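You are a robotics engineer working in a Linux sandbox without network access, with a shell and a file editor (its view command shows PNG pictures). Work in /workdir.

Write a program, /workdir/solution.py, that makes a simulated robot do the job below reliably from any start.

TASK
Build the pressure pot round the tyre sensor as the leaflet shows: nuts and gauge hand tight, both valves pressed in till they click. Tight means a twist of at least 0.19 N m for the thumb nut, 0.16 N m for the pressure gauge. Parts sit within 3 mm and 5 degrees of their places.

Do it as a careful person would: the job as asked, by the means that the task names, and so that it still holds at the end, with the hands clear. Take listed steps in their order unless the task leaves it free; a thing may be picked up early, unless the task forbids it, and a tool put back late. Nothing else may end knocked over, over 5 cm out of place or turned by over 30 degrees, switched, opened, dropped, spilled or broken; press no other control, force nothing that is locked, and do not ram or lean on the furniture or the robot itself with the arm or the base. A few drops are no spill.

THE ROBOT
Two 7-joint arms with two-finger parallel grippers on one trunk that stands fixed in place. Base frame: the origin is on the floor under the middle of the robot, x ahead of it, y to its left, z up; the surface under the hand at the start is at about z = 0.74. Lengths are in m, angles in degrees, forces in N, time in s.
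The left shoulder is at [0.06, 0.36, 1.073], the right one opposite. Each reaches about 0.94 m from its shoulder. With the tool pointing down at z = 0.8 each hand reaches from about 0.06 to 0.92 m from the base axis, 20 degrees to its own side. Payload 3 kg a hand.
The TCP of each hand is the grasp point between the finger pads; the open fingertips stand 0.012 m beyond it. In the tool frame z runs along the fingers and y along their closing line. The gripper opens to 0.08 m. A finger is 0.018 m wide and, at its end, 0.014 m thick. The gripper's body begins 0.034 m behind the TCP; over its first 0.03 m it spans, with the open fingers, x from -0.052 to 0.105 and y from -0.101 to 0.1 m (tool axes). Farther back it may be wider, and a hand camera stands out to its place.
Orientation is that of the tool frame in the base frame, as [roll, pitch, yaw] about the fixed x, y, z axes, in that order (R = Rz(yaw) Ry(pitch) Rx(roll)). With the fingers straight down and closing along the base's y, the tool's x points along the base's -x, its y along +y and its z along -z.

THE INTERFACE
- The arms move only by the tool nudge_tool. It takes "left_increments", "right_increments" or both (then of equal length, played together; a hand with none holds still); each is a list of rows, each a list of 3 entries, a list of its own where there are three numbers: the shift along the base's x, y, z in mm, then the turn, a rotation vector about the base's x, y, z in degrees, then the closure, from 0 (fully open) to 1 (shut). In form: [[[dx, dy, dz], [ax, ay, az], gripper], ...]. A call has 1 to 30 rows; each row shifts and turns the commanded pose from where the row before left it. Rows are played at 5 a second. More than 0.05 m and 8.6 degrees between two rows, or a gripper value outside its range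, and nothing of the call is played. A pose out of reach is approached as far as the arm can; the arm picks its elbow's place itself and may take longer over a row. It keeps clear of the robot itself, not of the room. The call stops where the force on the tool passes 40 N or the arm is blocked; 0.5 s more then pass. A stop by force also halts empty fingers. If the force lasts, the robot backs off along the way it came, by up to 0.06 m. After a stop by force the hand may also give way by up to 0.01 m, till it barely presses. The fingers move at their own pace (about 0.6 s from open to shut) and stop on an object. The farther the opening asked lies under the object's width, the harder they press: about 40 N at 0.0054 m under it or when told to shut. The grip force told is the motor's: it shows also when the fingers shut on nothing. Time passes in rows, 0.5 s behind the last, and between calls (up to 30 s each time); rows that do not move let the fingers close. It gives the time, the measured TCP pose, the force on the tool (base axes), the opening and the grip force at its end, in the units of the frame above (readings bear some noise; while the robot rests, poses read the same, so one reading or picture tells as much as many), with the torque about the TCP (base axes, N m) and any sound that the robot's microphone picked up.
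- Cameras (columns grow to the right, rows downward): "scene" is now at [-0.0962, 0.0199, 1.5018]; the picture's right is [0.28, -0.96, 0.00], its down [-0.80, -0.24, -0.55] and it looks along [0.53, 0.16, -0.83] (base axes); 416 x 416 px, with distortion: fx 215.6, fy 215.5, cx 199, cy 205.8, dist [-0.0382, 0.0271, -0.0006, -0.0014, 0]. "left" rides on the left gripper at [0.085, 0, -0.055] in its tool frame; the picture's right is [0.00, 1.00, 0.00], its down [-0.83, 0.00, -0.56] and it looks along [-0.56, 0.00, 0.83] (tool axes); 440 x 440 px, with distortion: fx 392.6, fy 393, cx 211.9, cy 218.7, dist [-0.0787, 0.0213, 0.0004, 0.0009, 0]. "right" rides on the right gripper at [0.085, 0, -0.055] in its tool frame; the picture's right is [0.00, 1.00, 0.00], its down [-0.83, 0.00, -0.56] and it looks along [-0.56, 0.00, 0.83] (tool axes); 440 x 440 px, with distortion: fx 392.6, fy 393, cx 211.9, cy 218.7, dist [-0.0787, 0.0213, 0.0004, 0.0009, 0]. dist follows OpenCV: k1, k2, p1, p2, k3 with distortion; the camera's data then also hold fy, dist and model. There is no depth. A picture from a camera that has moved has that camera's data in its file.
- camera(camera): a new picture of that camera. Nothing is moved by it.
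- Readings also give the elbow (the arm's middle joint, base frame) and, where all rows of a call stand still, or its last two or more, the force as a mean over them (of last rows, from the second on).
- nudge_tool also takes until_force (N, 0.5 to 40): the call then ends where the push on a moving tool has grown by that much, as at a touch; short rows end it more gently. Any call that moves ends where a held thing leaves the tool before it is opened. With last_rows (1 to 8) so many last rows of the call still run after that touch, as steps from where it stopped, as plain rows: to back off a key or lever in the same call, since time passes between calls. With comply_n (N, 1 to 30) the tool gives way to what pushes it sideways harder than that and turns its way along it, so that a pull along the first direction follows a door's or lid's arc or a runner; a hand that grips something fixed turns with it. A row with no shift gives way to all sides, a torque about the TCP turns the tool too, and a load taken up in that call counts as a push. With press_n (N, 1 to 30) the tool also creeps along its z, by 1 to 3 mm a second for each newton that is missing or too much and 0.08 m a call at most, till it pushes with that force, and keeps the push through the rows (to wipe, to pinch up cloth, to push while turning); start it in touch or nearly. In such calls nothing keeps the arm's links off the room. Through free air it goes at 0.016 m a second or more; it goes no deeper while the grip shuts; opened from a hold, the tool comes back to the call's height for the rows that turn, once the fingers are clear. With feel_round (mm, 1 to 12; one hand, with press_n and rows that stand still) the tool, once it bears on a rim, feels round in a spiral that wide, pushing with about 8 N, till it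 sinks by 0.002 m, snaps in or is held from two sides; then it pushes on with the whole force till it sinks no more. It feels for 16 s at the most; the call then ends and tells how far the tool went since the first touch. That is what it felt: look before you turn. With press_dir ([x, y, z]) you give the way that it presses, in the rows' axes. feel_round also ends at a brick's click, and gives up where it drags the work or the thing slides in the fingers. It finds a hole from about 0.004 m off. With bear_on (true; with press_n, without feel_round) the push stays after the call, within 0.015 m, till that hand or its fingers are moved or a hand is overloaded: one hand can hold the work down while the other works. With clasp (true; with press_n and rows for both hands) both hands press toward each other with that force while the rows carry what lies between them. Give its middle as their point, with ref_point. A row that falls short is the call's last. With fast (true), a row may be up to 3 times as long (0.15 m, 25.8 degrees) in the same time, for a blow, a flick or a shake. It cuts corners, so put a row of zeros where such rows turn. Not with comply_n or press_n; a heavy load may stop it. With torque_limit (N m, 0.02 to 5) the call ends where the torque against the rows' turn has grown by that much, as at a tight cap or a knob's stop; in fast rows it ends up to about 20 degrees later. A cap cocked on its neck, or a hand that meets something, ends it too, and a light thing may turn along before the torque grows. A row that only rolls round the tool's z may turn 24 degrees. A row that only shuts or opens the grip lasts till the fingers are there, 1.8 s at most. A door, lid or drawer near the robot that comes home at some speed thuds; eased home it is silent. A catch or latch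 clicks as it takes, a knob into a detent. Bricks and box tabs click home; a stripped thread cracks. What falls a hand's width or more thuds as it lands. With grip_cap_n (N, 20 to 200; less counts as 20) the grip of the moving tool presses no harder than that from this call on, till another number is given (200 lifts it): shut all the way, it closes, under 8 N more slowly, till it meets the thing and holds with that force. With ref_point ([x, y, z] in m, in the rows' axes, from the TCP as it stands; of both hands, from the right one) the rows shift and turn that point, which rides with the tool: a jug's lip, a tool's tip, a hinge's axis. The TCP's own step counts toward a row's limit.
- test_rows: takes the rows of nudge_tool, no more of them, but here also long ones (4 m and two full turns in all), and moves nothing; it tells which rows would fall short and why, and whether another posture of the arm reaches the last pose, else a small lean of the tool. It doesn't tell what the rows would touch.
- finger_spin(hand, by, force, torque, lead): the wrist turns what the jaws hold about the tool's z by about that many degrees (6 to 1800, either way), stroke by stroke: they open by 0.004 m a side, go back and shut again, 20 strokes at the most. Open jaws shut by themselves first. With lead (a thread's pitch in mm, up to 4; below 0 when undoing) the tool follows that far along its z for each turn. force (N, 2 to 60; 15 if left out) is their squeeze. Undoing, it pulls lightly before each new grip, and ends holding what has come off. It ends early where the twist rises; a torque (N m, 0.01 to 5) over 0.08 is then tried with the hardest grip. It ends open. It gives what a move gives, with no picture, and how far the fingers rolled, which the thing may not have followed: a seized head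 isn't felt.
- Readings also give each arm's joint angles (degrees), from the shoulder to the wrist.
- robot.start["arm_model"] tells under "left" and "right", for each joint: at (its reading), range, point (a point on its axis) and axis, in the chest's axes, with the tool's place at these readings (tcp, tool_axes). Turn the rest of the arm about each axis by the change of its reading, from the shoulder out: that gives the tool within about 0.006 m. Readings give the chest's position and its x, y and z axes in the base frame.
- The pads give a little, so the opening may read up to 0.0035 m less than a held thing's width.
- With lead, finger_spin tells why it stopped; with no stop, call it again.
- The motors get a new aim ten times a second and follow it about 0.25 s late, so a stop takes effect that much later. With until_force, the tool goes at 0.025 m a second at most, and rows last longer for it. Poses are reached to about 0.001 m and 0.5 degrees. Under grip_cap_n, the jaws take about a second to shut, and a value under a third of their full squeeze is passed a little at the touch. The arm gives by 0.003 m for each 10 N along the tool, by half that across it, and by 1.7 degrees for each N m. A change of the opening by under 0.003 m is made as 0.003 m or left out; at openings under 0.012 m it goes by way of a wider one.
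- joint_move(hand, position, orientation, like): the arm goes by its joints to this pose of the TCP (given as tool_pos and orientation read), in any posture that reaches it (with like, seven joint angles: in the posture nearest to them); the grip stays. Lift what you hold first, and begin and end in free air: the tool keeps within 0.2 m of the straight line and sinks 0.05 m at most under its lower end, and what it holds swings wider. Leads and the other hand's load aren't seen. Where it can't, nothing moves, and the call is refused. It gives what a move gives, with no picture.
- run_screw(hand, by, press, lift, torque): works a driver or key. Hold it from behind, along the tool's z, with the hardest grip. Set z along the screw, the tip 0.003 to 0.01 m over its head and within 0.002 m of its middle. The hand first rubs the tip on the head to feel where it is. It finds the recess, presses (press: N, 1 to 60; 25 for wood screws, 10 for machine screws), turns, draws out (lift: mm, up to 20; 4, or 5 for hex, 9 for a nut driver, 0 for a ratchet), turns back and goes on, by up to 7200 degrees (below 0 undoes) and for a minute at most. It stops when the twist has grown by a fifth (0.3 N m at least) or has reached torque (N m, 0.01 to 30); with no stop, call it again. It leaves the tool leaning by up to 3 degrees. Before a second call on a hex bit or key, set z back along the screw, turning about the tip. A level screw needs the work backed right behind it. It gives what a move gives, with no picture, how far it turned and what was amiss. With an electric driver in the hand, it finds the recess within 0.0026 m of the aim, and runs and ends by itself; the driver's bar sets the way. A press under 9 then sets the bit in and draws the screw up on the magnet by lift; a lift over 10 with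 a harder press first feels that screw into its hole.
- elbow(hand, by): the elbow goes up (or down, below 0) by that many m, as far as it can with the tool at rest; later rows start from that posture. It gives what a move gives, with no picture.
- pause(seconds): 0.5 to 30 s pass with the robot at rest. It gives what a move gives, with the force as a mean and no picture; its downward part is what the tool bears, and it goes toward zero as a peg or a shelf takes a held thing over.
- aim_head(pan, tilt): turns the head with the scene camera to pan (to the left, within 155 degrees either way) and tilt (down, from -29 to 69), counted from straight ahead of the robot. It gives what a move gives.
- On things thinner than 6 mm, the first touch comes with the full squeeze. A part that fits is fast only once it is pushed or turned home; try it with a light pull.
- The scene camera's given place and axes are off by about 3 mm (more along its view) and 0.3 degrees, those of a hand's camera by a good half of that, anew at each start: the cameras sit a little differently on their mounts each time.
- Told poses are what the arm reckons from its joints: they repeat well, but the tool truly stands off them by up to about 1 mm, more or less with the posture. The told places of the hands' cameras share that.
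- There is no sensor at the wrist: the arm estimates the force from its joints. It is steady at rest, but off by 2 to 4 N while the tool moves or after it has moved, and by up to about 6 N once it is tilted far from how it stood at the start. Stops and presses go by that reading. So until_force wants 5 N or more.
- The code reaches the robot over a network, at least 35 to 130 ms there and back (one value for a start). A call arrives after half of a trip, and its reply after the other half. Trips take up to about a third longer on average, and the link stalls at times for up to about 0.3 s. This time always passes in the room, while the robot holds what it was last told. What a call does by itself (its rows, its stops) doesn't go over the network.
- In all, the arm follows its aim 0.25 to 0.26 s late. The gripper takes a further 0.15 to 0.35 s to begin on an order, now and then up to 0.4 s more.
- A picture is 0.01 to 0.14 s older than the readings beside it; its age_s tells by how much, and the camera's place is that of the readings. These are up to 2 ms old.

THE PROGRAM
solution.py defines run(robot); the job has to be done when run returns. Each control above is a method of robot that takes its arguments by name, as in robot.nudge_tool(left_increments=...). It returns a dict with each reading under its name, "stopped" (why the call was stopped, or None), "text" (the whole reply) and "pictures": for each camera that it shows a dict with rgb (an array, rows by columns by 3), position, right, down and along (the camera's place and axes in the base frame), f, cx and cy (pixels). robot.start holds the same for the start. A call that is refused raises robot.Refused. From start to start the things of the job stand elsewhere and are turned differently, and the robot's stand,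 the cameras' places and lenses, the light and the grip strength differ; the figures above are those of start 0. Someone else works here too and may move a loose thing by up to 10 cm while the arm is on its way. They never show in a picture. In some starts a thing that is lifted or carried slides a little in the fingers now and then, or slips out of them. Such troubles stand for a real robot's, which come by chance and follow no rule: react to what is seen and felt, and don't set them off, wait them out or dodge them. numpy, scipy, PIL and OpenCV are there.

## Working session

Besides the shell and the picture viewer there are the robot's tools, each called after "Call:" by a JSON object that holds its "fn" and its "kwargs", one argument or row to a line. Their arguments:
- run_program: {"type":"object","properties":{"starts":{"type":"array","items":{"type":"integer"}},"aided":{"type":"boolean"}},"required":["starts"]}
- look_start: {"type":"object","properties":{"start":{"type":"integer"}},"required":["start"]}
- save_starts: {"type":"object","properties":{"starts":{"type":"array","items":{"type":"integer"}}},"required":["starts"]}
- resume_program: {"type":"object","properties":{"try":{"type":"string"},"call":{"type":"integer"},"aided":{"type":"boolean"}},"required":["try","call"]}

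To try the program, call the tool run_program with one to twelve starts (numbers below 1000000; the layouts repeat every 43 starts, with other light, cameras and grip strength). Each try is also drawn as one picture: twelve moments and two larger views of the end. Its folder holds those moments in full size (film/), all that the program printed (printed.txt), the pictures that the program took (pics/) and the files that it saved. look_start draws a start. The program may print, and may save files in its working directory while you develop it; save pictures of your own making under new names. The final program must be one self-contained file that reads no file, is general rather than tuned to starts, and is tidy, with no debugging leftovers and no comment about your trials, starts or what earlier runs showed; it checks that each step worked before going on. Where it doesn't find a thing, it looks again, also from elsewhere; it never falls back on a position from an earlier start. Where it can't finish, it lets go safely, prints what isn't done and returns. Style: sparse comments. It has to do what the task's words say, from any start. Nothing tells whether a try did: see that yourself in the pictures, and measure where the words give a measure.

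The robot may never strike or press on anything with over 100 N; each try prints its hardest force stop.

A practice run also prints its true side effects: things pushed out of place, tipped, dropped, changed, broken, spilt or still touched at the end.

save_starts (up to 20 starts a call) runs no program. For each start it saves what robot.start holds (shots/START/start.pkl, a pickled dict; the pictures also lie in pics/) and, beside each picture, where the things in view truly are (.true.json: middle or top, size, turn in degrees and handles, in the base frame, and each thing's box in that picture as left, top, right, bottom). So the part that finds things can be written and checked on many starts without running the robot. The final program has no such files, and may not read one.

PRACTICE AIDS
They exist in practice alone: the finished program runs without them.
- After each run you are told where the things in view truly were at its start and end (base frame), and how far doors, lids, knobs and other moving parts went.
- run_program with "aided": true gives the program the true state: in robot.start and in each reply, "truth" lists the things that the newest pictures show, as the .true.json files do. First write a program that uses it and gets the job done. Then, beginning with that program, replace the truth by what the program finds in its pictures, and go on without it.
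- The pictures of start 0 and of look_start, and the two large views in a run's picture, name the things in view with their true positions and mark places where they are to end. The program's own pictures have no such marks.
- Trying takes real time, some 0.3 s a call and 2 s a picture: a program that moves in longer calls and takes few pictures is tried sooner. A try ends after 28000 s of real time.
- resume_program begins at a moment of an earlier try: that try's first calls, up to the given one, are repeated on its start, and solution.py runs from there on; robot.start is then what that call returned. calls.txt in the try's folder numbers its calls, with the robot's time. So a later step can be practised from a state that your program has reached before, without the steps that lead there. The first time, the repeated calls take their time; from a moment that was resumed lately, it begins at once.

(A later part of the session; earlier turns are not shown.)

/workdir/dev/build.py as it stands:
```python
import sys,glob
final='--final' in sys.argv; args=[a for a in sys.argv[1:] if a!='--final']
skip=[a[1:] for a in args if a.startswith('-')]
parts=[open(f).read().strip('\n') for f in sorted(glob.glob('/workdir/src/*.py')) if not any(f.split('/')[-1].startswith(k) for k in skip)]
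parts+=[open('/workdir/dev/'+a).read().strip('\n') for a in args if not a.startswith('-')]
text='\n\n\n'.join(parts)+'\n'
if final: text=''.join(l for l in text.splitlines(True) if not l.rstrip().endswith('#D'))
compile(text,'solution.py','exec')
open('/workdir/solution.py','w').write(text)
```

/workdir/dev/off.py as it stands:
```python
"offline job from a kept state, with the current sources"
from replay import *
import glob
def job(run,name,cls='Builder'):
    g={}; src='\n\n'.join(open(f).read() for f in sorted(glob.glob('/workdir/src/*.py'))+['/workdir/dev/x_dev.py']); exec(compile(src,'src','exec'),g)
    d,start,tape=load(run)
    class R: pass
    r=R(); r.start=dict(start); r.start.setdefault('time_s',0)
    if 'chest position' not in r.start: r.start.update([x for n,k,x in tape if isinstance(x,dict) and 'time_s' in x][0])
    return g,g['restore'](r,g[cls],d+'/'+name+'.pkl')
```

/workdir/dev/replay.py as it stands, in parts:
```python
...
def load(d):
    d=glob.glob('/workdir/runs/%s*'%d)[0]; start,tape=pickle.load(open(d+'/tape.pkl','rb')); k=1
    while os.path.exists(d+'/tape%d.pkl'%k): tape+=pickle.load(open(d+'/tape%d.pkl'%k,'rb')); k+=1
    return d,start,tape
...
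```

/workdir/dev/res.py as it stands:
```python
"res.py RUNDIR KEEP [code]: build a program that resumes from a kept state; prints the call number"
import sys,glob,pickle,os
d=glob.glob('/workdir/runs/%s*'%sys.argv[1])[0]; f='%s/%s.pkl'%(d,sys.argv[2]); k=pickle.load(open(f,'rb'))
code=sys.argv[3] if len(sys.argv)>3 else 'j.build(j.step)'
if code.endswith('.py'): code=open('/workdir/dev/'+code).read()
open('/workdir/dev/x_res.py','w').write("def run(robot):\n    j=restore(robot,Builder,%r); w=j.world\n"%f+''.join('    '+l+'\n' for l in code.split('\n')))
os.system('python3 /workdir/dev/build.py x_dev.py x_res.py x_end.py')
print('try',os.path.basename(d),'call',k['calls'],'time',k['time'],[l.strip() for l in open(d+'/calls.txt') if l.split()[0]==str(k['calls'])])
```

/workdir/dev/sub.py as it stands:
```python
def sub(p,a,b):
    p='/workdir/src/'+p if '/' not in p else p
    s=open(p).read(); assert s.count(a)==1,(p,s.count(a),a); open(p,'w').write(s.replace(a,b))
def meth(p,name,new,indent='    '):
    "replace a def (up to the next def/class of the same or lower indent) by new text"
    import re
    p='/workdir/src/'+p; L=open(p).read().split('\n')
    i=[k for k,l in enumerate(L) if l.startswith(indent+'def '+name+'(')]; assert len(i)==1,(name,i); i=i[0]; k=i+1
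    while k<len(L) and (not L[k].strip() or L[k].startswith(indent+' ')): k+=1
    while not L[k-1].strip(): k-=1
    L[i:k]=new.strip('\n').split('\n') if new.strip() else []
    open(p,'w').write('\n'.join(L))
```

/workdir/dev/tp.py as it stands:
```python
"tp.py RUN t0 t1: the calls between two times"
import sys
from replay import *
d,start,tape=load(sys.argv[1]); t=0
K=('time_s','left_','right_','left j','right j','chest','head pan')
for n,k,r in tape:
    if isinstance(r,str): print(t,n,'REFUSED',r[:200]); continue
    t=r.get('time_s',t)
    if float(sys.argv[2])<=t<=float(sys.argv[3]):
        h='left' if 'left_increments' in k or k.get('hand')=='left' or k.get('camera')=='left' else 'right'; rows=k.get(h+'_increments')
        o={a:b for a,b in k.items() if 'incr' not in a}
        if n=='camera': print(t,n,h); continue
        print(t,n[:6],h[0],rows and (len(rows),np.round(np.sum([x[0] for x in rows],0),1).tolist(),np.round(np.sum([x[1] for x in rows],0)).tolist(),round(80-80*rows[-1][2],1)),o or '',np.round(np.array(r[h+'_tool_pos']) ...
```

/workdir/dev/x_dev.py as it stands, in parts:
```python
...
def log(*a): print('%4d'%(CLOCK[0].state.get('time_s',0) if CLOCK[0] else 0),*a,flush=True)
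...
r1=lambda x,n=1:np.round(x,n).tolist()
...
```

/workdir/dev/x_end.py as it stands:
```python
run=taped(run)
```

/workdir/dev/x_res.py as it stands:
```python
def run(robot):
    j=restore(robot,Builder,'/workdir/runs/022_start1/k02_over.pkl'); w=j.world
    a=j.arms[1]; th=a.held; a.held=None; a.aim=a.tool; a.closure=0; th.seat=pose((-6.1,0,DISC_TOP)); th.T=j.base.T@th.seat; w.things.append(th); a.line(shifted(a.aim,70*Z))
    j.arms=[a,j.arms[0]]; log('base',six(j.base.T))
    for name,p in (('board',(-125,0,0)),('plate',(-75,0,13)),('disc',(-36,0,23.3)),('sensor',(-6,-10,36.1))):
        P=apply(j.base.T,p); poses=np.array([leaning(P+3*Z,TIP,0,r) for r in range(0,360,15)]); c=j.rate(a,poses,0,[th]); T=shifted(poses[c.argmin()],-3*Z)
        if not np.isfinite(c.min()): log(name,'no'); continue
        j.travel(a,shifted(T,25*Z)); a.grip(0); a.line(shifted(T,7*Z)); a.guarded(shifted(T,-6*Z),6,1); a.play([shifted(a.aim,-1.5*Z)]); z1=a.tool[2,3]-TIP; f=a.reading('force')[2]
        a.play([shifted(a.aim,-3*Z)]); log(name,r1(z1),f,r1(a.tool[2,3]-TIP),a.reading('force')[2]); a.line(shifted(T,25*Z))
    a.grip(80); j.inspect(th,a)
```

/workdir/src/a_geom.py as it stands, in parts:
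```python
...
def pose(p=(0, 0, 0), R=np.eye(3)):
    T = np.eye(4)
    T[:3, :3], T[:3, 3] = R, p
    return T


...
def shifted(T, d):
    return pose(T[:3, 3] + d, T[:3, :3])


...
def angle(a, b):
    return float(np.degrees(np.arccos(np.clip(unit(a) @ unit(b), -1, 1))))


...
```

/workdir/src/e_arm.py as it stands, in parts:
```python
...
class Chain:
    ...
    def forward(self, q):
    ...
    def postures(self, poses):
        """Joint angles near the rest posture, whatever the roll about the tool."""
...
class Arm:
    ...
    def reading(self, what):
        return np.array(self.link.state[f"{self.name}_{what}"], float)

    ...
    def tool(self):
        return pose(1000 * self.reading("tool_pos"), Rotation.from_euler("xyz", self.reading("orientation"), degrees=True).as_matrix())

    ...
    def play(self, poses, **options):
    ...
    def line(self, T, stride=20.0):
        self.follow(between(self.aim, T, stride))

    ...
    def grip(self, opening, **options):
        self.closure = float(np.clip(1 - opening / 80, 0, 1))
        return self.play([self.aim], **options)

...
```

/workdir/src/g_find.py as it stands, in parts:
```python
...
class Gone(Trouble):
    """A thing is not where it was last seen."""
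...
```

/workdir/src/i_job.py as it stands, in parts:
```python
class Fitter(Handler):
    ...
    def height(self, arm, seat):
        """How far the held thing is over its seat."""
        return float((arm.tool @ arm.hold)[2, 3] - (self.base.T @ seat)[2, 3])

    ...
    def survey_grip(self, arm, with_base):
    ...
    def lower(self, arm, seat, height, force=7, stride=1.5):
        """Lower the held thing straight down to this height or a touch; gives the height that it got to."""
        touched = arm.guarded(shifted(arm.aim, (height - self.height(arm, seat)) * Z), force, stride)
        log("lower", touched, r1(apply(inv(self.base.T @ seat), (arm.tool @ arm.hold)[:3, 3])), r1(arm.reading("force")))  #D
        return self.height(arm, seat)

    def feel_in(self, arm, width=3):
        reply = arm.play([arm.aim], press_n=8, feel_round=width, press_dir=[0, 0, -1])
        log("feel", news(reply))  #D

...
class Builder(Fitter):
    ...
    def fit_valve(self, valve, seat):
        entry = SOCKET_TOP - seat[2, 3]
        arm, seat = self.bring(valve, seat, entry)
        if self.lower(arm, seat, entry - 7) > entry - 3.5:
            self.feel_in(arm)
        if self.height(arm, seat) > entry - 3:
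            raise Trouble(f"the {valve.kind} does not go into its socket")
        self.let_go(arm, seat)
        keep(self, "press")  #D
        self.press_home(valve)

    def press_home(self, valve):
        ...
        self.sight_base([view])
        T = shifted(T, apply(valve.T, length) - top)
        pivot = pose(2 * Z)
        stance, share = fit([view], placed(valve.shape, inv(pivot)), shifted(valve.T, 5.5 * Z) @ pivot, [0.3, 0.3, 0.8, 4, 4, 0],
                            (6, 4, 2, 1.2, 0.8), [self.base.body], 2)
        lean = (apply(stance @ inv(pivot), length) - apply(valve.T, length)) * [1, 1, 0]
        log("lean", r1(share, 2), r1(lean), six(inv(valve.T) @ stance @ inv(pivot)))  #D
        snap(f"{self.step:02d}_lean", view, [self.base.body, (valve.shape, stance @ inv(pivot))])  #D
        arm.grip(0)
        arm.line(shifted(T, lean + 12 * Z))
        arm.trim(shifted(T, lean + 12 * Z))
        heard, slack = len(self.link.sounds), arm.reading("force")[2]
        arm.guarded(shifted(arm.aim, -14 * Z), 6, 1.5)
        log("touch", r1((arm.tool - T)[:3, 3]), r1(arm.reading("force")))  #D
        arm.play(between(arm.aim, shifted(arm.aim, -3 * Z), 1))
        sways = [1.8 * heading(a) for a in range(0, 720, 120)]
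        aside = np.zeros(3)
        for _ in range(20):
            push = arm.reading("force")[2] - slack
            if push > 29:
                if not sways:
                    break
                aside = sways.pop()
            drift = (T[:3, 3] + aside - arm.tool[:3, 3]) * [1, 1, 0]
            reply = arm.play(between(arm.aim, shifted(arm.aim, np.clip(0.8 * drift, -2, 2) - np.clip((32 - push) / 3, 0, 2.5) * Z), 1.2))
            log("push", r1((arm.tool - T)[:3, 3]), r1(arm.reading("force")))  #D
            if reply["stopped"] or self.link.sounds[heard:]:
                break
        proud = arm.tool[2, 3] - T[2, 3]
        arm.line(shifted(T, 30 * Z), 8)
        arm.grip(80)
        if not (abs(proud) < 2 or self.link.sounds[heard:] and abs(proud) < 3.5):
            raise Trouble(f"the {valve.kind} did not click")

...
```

Call:
{"fn": "run_program", "kwargs": {
  "starts": [1],
  "aided": true
}}

```text
start 1: the program ran to its end; ended at 132 s after 81 calls; force stops 0; side effects: none; picture: runs/025_start1/film.png
truly, at the start (base frame, m): pot base middle [0.637, 0.066, 0.804], turned -91.0 degrees; sealed tyre sensor middle [0.563, 0.219, 0.764], turned 65.0 degrees; rubber seal middle [0.735, 0.395, 0.761], turned -91.0 degrees; pot tube middle [0.718, 0.233, 0.778], turned 6.0 degrees; rubber seal middle [0.585, 0.397, 0.761], turned -91.0 degrees; pot lid middle [0.733, -0.125, 0.773], turned -91.0 degrees; thick washer middle [0.61, -0.084, 0.76], turned -91.0 degrees; thick washer middle [0.61, -0.139, 0.76], turned -91.0 degrees; thick washer middle [0.609, -0.194, 0.76], turned -91.0 degrees; thumb nut middle [0.498, -0.248, 0.758], turned 89.0 degrees; thumb nut middle [0.517, -0.007, 0.758], turned 40.0 degrees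; thumb nut middle [0.652, -0.307, 0.758], turned 127.0 degrees; pressure gauge middle [0.739, -0.265, 0.776], turned -91.0 degrees; filler valve middle [0.497, -0.315, 0.76], turned 36.0 degrees; safety valve middle [0.57, -0.209, 0.76], turned 27.0 degrees; beige parts board middle [0.647, 0.066, 0.753], turned -91.0 degrees
truly, at the end (base frame, m): pot base middle [0.638, 0.066, 0.804], turned -91.0 degrees; sealed tyre sensor middle [0.563, 0.219, 0.764], turned 65.0 degrees; rubber seal middle [0.735, 0.395, 0.761], turned -91.0 degrees; pot tube middle [0.718, 0.233, 0.778], turned 6.0 degrees; rubber seal middle [0.585, 0.397, 0.761], turned -91.0 degrees; pot lid middle [0.733, -0.125, 0.773], turned -91.0 degrees; thick washer middle [0.611, -0.084, 0.76], turned -91.0 degrees; thumb nut middle [0.498, -0.248, 0.758], turned 89.0 degrees; thumb nut middle [0.517, -0.007, 0.758], turned 40.0 degrees; thumb nut middle [0.652, -0.307, 0.758], turned 127.0 degrees; pressure gauge middle [0.739, -0.265, 0.776], turned -91.0 degrees; filler valve middle [0.499, -0.318, 0.76], turned -53.0 degrees; safety valve middle [0.568, -0.045, 0.77], turned 133.0 degrees; beige parts board middle [0.647, 0.066, 0.753], turned -91.0 degrees; pressure pot leaflet middle [0.983, 0.063, 0.873], turned -86.0 degrees
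  44 STEP 0 safety valve
  68 fetched right 3.5 open 18.4 [-7.0, 0.0, 32.7, 148.3, -0.0, 102.0]
  74 grip 0.73 [-0.9, -0.0, 0.5, -0.0, -1.4, -0.1] 18.4
  74 base 0.81 [1.0, 0.2, 0.8, -0.1, -0.0, 0.1]
  75 grip 0.73 [-0.2, -0.0, 0.1, 0.0, -0.2, 0.1] 18.4
  75 base 0.81 [-0.3, 0.1, 0.1, -0.0, 0.0, 0.0]
  78 lower True [-0.4, 0.0, 8.2] [-0.4, 1.9, 1.5]
  94 base 0.73 [0.2, 0.9, -0.6, 0.0, -0.1, 0.1]
  94 lean 0.13 [-2.0, 0.2, 0.0] [-0.0, -0.3, 5.3, -3.5, -0.5, -0.0]
 103 touch [-2.3, 0.0, -2.8] [-0.4, -1.2, 0.0]
 106 push [-0.2, 0.5, -7.5] [-0.2, -0.1, 0.8]
 107 push [0.1, -0.3, -10.3] [-1.0, -0.7, 0.2]
 108 push [-0.0, -0.2, -12.4] [-0.6, 0.5, 0.6]
 109 push [0.3, -0.1, -14.9] [0.2, -0.2, 0.1]
 111 push [0.4, 0.0, -17.1] [-1.0, 0.2, -0.3]
 112 push [-0.3, -0.2, -19.5] [0.0, -0.8, -0.6]
 113 push [-0.4, -0.3, -21.9] [-0.2, -0.2, 0.8]
 114 push [-0.5, 0.1, -24.3] [0.3, 0.5, -0.7]
 115 push [-0.1, 0.2, -24.5] [-1.2, -1.1, 5.9]
 117 push [-0.1, 0.2, -24.5] [-3.4, -3.1, 11.9]
 118 push [-0.1, 0.2, -24.4] [-3.9, -2.0, 16.1]
 119 push [-0.1, 0.2, -24.4] [-5.8, -3.8, 22.4]
 120 push [-0.0, 0.3, -24.4] [-7.2, -5.1, 27.0]
 121 push [0.2, 0.4, -24.4] [-8.5, -6.4, 31.3]
 122 push [0.2, 0.4, -24.4] [-5.9, -1.6, 31.4]
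 123 push [0.2, 0.4, -24.4] [-3.6, -2.7, 31.3]
 125 push [0.3, 0.5, -24.4] [-6.6, -2.2, 33.7]
 126 push [0.3, 0.4, -24.4] [-3.8, 0.8, 32.3]
 127 push [0.3, 0.4, -24.4] [-2.3, -1.0, 34.3]
 128 push [0.4, 0.4, -24.4] [-4.4, 0.3, 34.4]
CRASH Trouble('the safety valve did not click') press_home:1587 < fit_valve:1546 < build:1631 < run:1688 < run:1678
```

```bash
cd /workdir/dev; python3 tp.py 025 74.5 90 | cut -c1-330; python3 tp.py 018 74.5 87 | cut -c1-250; cd ..; python3 - <<'EOF'
import cv2,numpy as np
a=cv2.imread('runs/025_start1/00_75.jpg'); b=cv2.imread('runs/025_start1/00_lean.jpg')
cv2.imwrite('v/a.png',cv2.resize(np.hstack([a,b]),None,fx=.75,fy=.75,interpolation=cv2.INTER_AREA))
EOF
```

```text
75.5 nudge_ r (1, [1.1, -0.0, -5.1], [1.0, -0.0, 0.0], 0.0)  [566.3, 5.2, 816.0] F [-0.9, 3.2, -1.7] Tz -0.05 w 18.4 36.9 
75.5 camera right
76.7 nudge_ r (1, [0.3, -0.1, 1.5], [0.0, -0.0, 0.0], 0.0)  [566.5, 5.0, 818.2] F [-1.7, 1.7, -1.9] Tz -0.17 w 18.4 37.1 
78.9 nudge_ r (7, [0.0, 0.0, -10.1], [-0.0, -0.0, -0.0], 0.0) {'until_force': 7} [566.7, 4.7, 811.6] F [-0.4, 1.9, 1.5] Tz -0.18 w 18.4 37.4 stopped in row 7 (right hand): the force on the tool changed by as much as was asked; the commanded pose now lies on the row's line, as far along as the tool got
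80.1 nudge_ r (1, [0.0, 0.0, 0.0], [0.0, 0.0, 0.0], 26.7)  [566.6, 4.7, 811.5] F [-0.5, 1.7, -0.7] Tz -0.17 w 26.4 0.1 
81.3 nudge_ r (3, [-3.5, -12.7, 4.7], [-0.0, -0.0, -0.0], 26.7)  [562.5, -7.8, 815.9] F [-0.5, 3.5, -2.1] Tz -0.34 w 26.4 0.1 
82.4 nudge_ r (2, [-7.8, -28.2, 10.3], [-0.0, -0.0, -0.0], 26.7)  [555.3, -35.6, 826.6] F [-1.4, 4.2, -1.1] Tz -0.26 w 26.4 0.0 
83.8 nudge_ r (1, [0.0, 0.0, 0.0], [0.0, 0.0, 0.0], 80.0)  [555.3, -35.6, 826.5] F [-1.5, 4.1, -1.2] Tz -0.26 w 79.6 0.0 
74.8 nudge_ r (1, [2.0, 1.7, -3.6], [-0.0, 1.0, 0.0], 0.0)  [568.2, 6.0, 817.5] F [-2.5, 3.1, -1.9] Tz -0.3 w 18.4 36.8 
74.8 camera right
76.0 nudge_ r (1, [-0.5, 0.2, 0.9], [0.0, 0.0, -0.0], 0.0)  [568.0, 6.1, 817.6] F [-2.5, 3.1, -1.8] Tz -0.28 w 18.4 37.1 
76.9 nudge_ r (1, [-0.3, 0.1, 0.9], [0.0, 0.0, 0.0], 0.0)  [567.3, 6.6, 819.4] F [-1.3, 2.4, -1.8] Tz -0.23 w 18.4 37.0 
77.7 nudge_ r (1, [0.1, -0.2, -0.4], [0.0, 0.0, 0.0], 0.0)  [567.3, 6.6, 819.3] F [-1.3, 2.4, -1.8] Tz -0.23 w 18.4 37.3 
78.5 nudge_ r (1, [0.1, -0.2, -0.3], [0.0, 0.0, 0.0], 0.0)  [567.2, 6.6, 818.1] F [-1.3, 3.4, -1.0] Tz -0.21 w 18.4 37.3 
80.4 nudge_ r (6, [0.0, 0.0, -8.3], [-0.0, -0.0, -0.0], 0.0) {'until_force': 7} [567.2, 6.6, 811.9] F [-2.4, 3.4, 5.1] Tz -0.33 w 18.4 36.6 
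82.0 nudge_ r (1, [0.0, 0.0, 0.0], [0.0, 0.0, 0.0], 26.7)  [567.3, 6.6, 812.1] F [-2.0, 3.1, 0.6] Tz -0.3 w 26.6 0.1 
83.3 nudge_ r (3, [-3.5, -12.5, 5.2], [-0.0, -0.0, -0.0], 26.7)  [563.3, -6.2, 814.9] F [-1.7, 3.3, -1.4] Tz -0.43 w 26.6 0.1 
84.3 nudge_ r (2, [-7.7, -27.7, 11.5], [-0.0, -0.0, -0.0], 26.7)  [555.9, -33.8, 826.2] F [-1.6, 3.9, -1.8] Tz -0.2 w 26.6 0.1 
86.0 nudge_ r (1, [0.0, 0.0, 0.0], [0.0, 0.0, 0.0], 80.0)  [555.6, -34.1, 826.5] F [-0.9, 3.6, -1.8] Tz -0.18 w 79.6 0.2 
```

```bash
cd /workdir; ls runs/025_start1/film; python3 dev/tp.py 025 84 95 2>/dev/null| cut -c1-200; cd dev;  python3 tp.py 025 84 95 | cut -c1-200; python3 tp.py 018 86 97 | cut -c1-200
```

```text
00_0s.png
01_6s.png
02_11s.png
03_23s.png
04_50s.png
05_65s.png
06_74s.png
07_91s.png
08_103s.png
09_116s.png
10_123s.png
11_132s.png
90.8 nudge_ r (30, [8.9, 32.3, 73.4], [-86.0, -132.0, 142.0], 80.0)  [563.2, -3.9, 899.8] F [-0.2, 0.3, 0.0] Tz -0.02 w 79.6 0.2 
94.6 nudge_ r (16, [4.3, 15.5, -56.2], [-27.0, -13.0, 100.0], 80.0)  [566.5, 12.6, 844.5] F [-0.8, -1.3, 1.3] Tz -0.04 w 79.6 0.1 
94.6 camera right
90.8 nudge_ r (30, [8.9, 32.3, 73.4], [-86.0, -132.0, 142.0], 80.0)  [563.2, -3.9, 899.8] F [-0.2, 0.3, 0.0] Tz -0.02 w 79.6 0.2 
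94.6 nudge_ r (16, [4.3, 15.5, -56.2], [-27.0, -13.0, 100.0], 80.0)  [566.5, 12.6, 844.5] F [-0.8, -1.3, 1.3] Tz -0.04 w 79.6 0.1 
94.6 camera right
86.0 nudge_ r (1, [0.0, 0.0, 0.0], [0.0, 0.0, 0.0], 80.0)  [555.6, -34.1, 826.5] F [-0.9, 3.6, -1.8] Tz -0.18 w 79.6 0.2 
92.9 nudge_ r (30, [8.9, 30.9, 72.5], [-84.0, -130.0, 146.0], 80.0)  [563.2, -4.2, 898.9] F [-0.3, 0.6, 0.2] Tz 0.04 w 79.6 0.1 
96.8 nudge_ r (16, [4.3, 14.9, -54.9], [-27.0, -13.0, 100.0], 80.0)  [567.4, 10.4, 844.1] F [-1.1, -1.7, 1.1] Tz 0.14 w 79.6 0.0 
96.8 camera right
```

View /workdir/v/a.png

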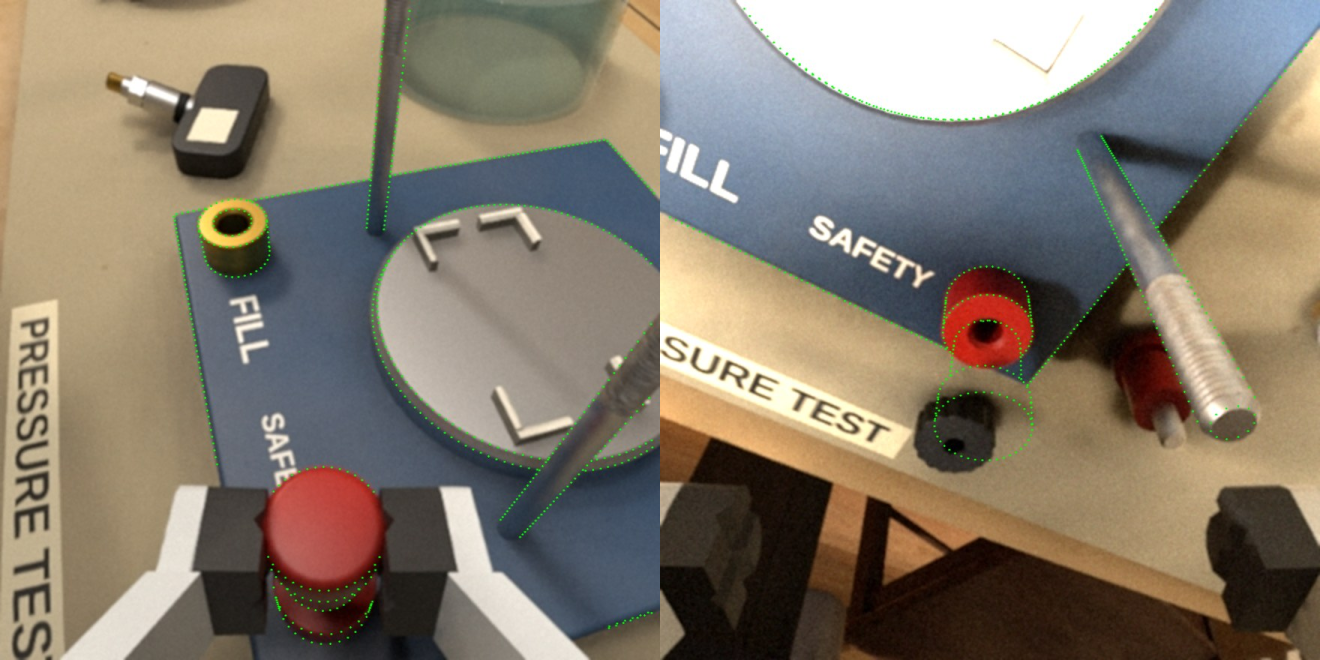

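```bash
cd /workdir/dev; python3 - <<'EOF'
from sub import *
sub('i_job.py','''        if self.lower(arm, seat, entry - 7) > entry - 3.5:
            self.feel_in(arm)
        if self.height(arm, seat) > entry - 3:''','''        self.lower(arm, seat, 3)
        for _ in range(2):
            self.feel_in(arm, 2.5, 13)
            self.survey_grip(arm, False)
            log("depth", r1(self.height(arm, seat)))  #D
            if self.height(arm, seat) < 6.5:
                break
        else:''')
sub('i_job.py','''    def feel_in(self, arm, width=3):
        reply = arm.play([arm.aim], press_n=8, feel_round=width, press_dir=[0, 0, -1])''','''    def feel_in(self, arm, width=3, force=8):
        reply = arm.play([arm.aim], press_n=force, feel_round=width, press_dir=[0, 0, -1])''')
sub('i_job.py','''        arm.grip(0)
        arm.line(shifted(T, lean + 12 * Z))''','''        if share < 0.35:
            raise Gone(f"the {valve.kind} does not stand in its socket")
        arm.grip(0)
        arm.line(shifted(T, lean + 12 * Z))''')
sub('i_job.py','''            log("push", r1((arm.tool - T)[:3, 3]), r1(arm.reading("force")))  #D
            if reply["stopped"] or self.link.sounds[heard:]:
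                break
''','''            if reply["stopped"] or self.link.sounds[heard:] or arm.tool[2, 3] < T[2, 3] - 4:
                break
        log("push", _, r1(push), len(sways), r1((arm.tool - T)[:3, 3]), r1(arm.reading("force")))  #D
''')
EOF
python3 res.py 025 k00_step; grep -n "^ *7[0-9].\. s\|^[0-9]* 7[0-9]\.[0-9] s" ../runs/025*/calls.txt | head -3
```

```text
try 025_start1 call 25 time 44.4 ['25 44.5 s camera']
39:39 74.3 s nudge_tool
40:40 74.4 s camera
41:41 75.5 s nudge_tool
```

Call:
{"fn": "resume_program", "kwargs": {
  "try": "025_start1",
  "call": 25
}}

```text
start 1: the program ran to its end; ended at 87 s after 29 calls; force stops 0; side effects: pot relief is still touched; pot board is still touched; picture: runs/026_start1/film.png
truly, at the start (base frame, m): pot base middle [0.637, 0.066, 0.804], turned -91.0 degrees; sealed tyre sensor middle [0.563, 0.219, 0.764], turned 65.0 degrees; rubber seal middle [0.735, 0.395, 0.761], turned -91.0 degrees; pot tube middle [0.718, 0.233, 0.778], turned 6.0 degrees; rubber seal middle [0.585, 0.397, 0.761], turned -91.0 degrees; pot lid middle [0.733, -0.125, 0.773], turned -91.0 degrees; thick washer middle [0.61, -0.084, 0.76], turned -91.0 degrees; thick washer middle [0.61, -0.139, 0.76], turned -91.0 degrees; thick washer middle [0.609, -0.194, 0.76], turned -91.0 degrees; thumb nut middle [0.498, -0.248, 0.758], turned 89.0 degrees; thumb nut middle [0.517, -0.007, 0.758], turned 40.0 degrees; thumb nut middle [0.652, -0.307, 0.758], turned 127.0 degrees; pressure gauge middle [0.739, -0.265, 0.776], turned -91.0 degrees; filler valve middle [0.497, -0.315, 0.76], turned 36.0 degrees; safety valve middle [0.57, -0.209, 0.76], turned 27.0 degrees; beige parts board middle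 [0.647, 0.066, 0.753], turned -91.0 degrees
truly, at the end (base frame, m): pot base middle [0.637, 0.066, 0.804], turned -91.0 degrees; sealed tyre sensor middle [0.563, 0.219, 0.764], turned 65.0 degrees; rubber seal middle [0.735, 0.395, 0.761], turned -91.0 degrees; pot tube middle [0.718, 0.233, 0.778], turned 6.0 degrees; rubber seal middle [0.585, 0.397, 0.761], turned -91.0 degrees; pot lid middle [0.733, -0.125, 0.773], turned -91.0 degrees; thick washer middle [0.611, -0.084, 0.76], turned -91.0 degrees; pressure gauge middle [0.739, -0.265, 0.776], turned -91.0 degrees; safety valve middle [0.57, 0.012, 0.799], turned -104.0 degrees; beige parts board middle [0.647, 0.066, 0.753], turned -91.0 degrees; pressure pot leaflet middle [0.983, 0.063, 0.873], turned -86.0 degrees
  44 STEP 0 safety valve
  68 fetched right 3.5 open 18.4 [-7.0, 0.0, 32.7, 148.3, -0.0, 102.0]
  76 grip 0.73 [-1.0, -0.0, 0.3, -0.0, -1.2, -0.1] 18.4
  76 base 0.82 [1.0, 0.4, 1.4, -0.0, 0.0, 0.1]
  77 short [1.1, -3.6, 1.6, 0.2, -0.0, 0.0] None
  78 grip 0.74 [-0.1, 0.0, 0.0, 0.0, -0.2, 0.1] 18.4
  78 base 0.82 [0.2, -0.1, -0.1, -0.0, 0.0, 0.0]
  84 lower True [0.9, -0.9, 10.2] [-2.6, 3.7, -1.9]
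  85 feel the right wrist leant on something, up to 42 N | hardest press of base, trunk or arm so far: 45 N | stops so far: 2 | stopped in row 1 (right hand): the arm was blocked (hand on something outside); the commanded pose is now the measured one
  85 grip 0.56 [-0.3, 0.1, 0.7, 0.2, -1.2, 0.5] 18.3
  85 depth 9.3
  86 feel the right wrist leant on something, up to 45 N | hardest press of base, trunk or arm so far: 45 N | stops so far: 3 | stopped in row 1 (right hand): the arm was blocked (hand on something outside); the commanded pose is now the measured one
  86 grip 0.6 [0.0, 0.0, 0.1, 0.2, -1.0, 0.5] 18.3
  86 depth 9.2
CRASH Trouble('the safety valve does not go into its socket') fit_valve:1548 < build:1638 < run:1696 < run:1685
```

```bash
cd /workdir/dev; cat > a7.py <<'EOF'
from off import *
g,j=job('025','k00_step'); globals().update({k:v for k,v in g.items() if not k.startswith('__')})
a=j.arms[0]; print(r1(a.chain.low,0),r1(a.chain.high,0),r1(a.chain.at))
for run,t in (('025',78.9),('026',84.0),('018',80.4),):
    d,s,tape=load(run); r=[r for n,k,r in tape if r.get('time_s',0)>=t-.3][0]; q=np.array([r['right_joint angles']]); R,p,P,A=a.chain.forward(q)
    print(run,r['time_s'],r1(q),r1(p),r['right_elbow'],'\n',r1(P[0,3:],0),r1(A[0,4:],2))
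    T=pose(p[0],R[0]); q2,sh=a.chain.postures(T[None]); print(' mine',r1(q2),r1(a.chain.forward(q2)[2][0,3:],0))
EOF
python3 a7.py; cd ..; python3 - <<'EOF'
import cv2
f=cv2.imread('runs/026_start1/film.png'); cv2.imwrite('v/a.png',cv2.resize(cv2.imread(sorted(__import__('glob').glob('runs/026_start1/film/*'))[-1]),None,fx=2,fy=2,interpolation=cv2.INTER_CUBIC))
EOF
```

```text
[-164.0, -99.0, -164.0, 6.0, -164.0, -33.0, -209.0] [164.0, 99.0, 164.0, 174.0, 164.0, 179.0, 119.0] [9.5, -5.4, 5.4, 123.9, 0.6, 61.4, 14.5]
025 78.9 [[-32.8, 71.4, 65.4, 114.3, 102.4, 10.0, -3.4]] [[566.6, 4.8, 811.6]] [0.3619, -0.4649, 1.1407] 
 [[362.0, -465.0, 1141.0], [528.0, -157.0, 963.0], [528.0, -157.0, 963.0], [541.0, -86.0, 845.0]] [[0.22, 0.84, -0.49], [0.96, -0.29, -0.06], [0.25, 0.91, -0.33]]
 mine [[11.1, 37.8, 15.5, 119.6, 118.5, 49.5, 16.9]] [[308.0, -289.0, 1274.0], [498.0, -149.0, 960.0], [498.0, -149.0, 960.0], [541.0, -86.0, 845.0]]
026 84.4 [[-25.4, 76.4, 43.7, 111.7, -78.2, -28.7, -190.8]] [[568.2, 5.8, 813.3]] [0.3752, -0.4459, 1.0901] 
 [[375.0, -446.0, 1089.0], [492.0, -205.0, 802.0], [492.0, -205.0, 802.0], [543.0, -85.0, 847.0]] [[0.09, 0.67, -0.74], [-0.93, 0.33, 0.18], [0.25, 0.91, -0.34]]
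 mine [[11.1, 37.6, 15.7, 119.3, 118.6, 48.9, 17.1]] [[307.0, -289.0, 1275.0], [498.0, -148.0, 962.0], [498.0, -148.0, 962.0], [543.0, -85.0, 847.0]]
018 80.4 [[-40.8, 95.9, 78.3, 120.8, 55.1, -16.0, 26.2]] [[567.3, 7.0, 811.9]] [0.3491, -0.5029, 1.0239] 
 [[350.0, -503.0, 1024.0], [487.0, -140.0, 962.0], [487.0, -140.0, 962.0], [542.0, -83.0, 849.0]] [[0.15, 0.98, -0.12], [0.91, -0.09, 0.4], [0.25, 0.9, -0.37]]
 mine [[11.0, 37.5, 16.6, 119.0, 117.9, 46.4, 18.4]] [[306.0, -288.0, 1276.0], [498.0, -142.0, 966.0], [498.0, -142.0, 966.0], [542.0, -83.0, 849.0]]
```

```bash
cd /workdir/dev; cat > a8.py <<'EOF'
from off import *
g,j=job('025','k00_step'); globals().update({k:v for k,v in g.items() if not k.startswith('__')})
a=j.arms[0]
for run,t0,t1 in (('025',28,95),('026',60,80)):
    d,s,tape=load(run)
    for n,k,r in tape:
        if 'right_increments' in k and t0<r['time_s']<t1 and len(k['right_increments'])>2:
            q=np.array([r['right_joint angles']]); R,p,P,A=a.chain.forward(q); q2,_=a.chain.postures(pose(p[0],R[0])[None])
            print(r['time_s'],len(k['right_increments']),np.round(q[0]).astype(int),np.round(p[0]).astype(int),'lean',round(angle(R[0,:,2],-Z)),'elb',round(P[0,3,2]),'wr',round(P[0,4,2]),'mine',np.round(q2[0]).astype(int))
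EOF
python3 a8.py
```

```text
52.6 11 [15 43 -3 91  9 80  9] [ 609 -208  821] lean 34 elb 1248 wr 1041 mine [ 9 43  5 91  4 79 12]
54.5 5 [ 24  19  -7 136   2  20  17] [ 561 -209  834] lean 5 elb 1345 wr 1032 mine [ 12  19   4 136  -9  20  24]
59.9 4 [  6  21  10 144   3   2 -17] [ 548 -220  811] lean 14 elb 1338 wr 991 mine [  8  21   8 143   8   2 -21]
65.2 10 [  9  30   6 139   2  -1 -16] [ 557 -216  767] lean 13 elb 1308 wr 949 mine [  9  29   6 139   3  -1 -17]
68.8 4 [  8  24   7 140   2   3 -16] [ 557 -216  798] lean 13 elb 1328 wr 981 mine [  9  24   7 140   4   3 -17]
74.3 24 [-33  70  66 115 104   8  -4] [565   5 822] lean 69 elb 1151 wr 978 mine [ 12  36  16 120 118  47  18]
78.9 7 [-33  71  65 114 102  10  -3] [567   5 812] lean 71 elb 1141 wr 963 mine [ 11  38  16 120 119  50  17]
81.3 3 [-35  70  66 117 102  10  -3] [563  -8 816] lean 71 elb 1147 wr 967 mine [ 11  36  14 122 118  51  17]
90.8 30 [ -3  25  36 125   5  18 -83] [564  -4 899] lean 23 elb 1331 wr 1068 mine [ 18  21  17 124  27  20 -99]
94.6 16 [   2   39   37  108  -33   44 -153] [567  13 845] lean 0 elb 1278 wr 1052 mine [  24   32   13  109  -11   39 -167]
64.1 10 [  9  30   6 139   2  -1 -15] [ 557 -215  767] lean 13 elb 1308 wr 949 mine [  9  29   6 139   2  -1 -16]
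68.4 4 [  8  24   8 140   2   2 -16] [ 557 -215  797] lean 13 elb 1327 wr 979 mine [  9  24   7 140   4   3 -18]
75.3 30 [ -27   66   45  120  -72  -27 -183] [564  -2 858] lean 67 elb 1150 wr 860 mine [ 14  29  14 123 117  45  31]
76.5 3 [ -26   74   44  115  -75  -28 -193] [564   6 822] lean 69 elb 1105 wr 815 mine [ 12  36  15 121 119  48  18]
```

```bash
cd /workdir; wc -l src/*.py dev/*.py; ls runs | tail -8
```

```text
   233 src/a_geom.py
    64 src/b_models.py
   157 src/c_vision.py
   267 src/d_detect.py
   181 src/e_arm.py
   189 src/f_plan.py
    98 src/g_find.py
   224 src/h_handle.py
   209 src/i_job.py
    18 dev/a1.py
    17 dev/a2.py
     5 dev/a3.py
    11 dev/a4.py
    11 dev/a5.py
    19 dev/a6.py
     7 dev/a7.py
     9 dev/a8.py
    35 dev/ba.py
     9 dev/build.py
    17 dev/d1.py
    31 dev/d2.py
    23 dev/d3.py
    35 dev/d4.py
    13 dev/d5.py
    42 dev/data.py
    51 dev/dims.py
    28 dev/fake.py
    26 dev/lay.py
    16 dev/lay2.py
    38 dev/lib0.py
    15 dev/mont.py
    10 dev/off.py
    29 dev/replay.py
     8 dev/res.py
    12 dev/sub.py
     9 dev/t1.py
    23 dev/t2.py
    15 dev/t3.py
     6 dev/t4.py
    14 dev/t5.py
    20 dev/t6.py
    10 dev/t7.py
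    13 dev/t8.py
    24 dev/t9.py
    13 dev/tp.py
    12 dev/views.py
    26 dev/vw.py
    29 dev/x_collect.py
    51 dev/x_dev.py
     1 dev/x_end.py
     2 dev/x_full.py
    22 dev/x_press.py
     3 dev/x_res.py
    20 dev/x_valve.py
     8 dev/y_touch.py
  2478 total
019_start1
020_start1
021_start1
022_start1
023_start1
024_start1
025_start1
026_start1
```

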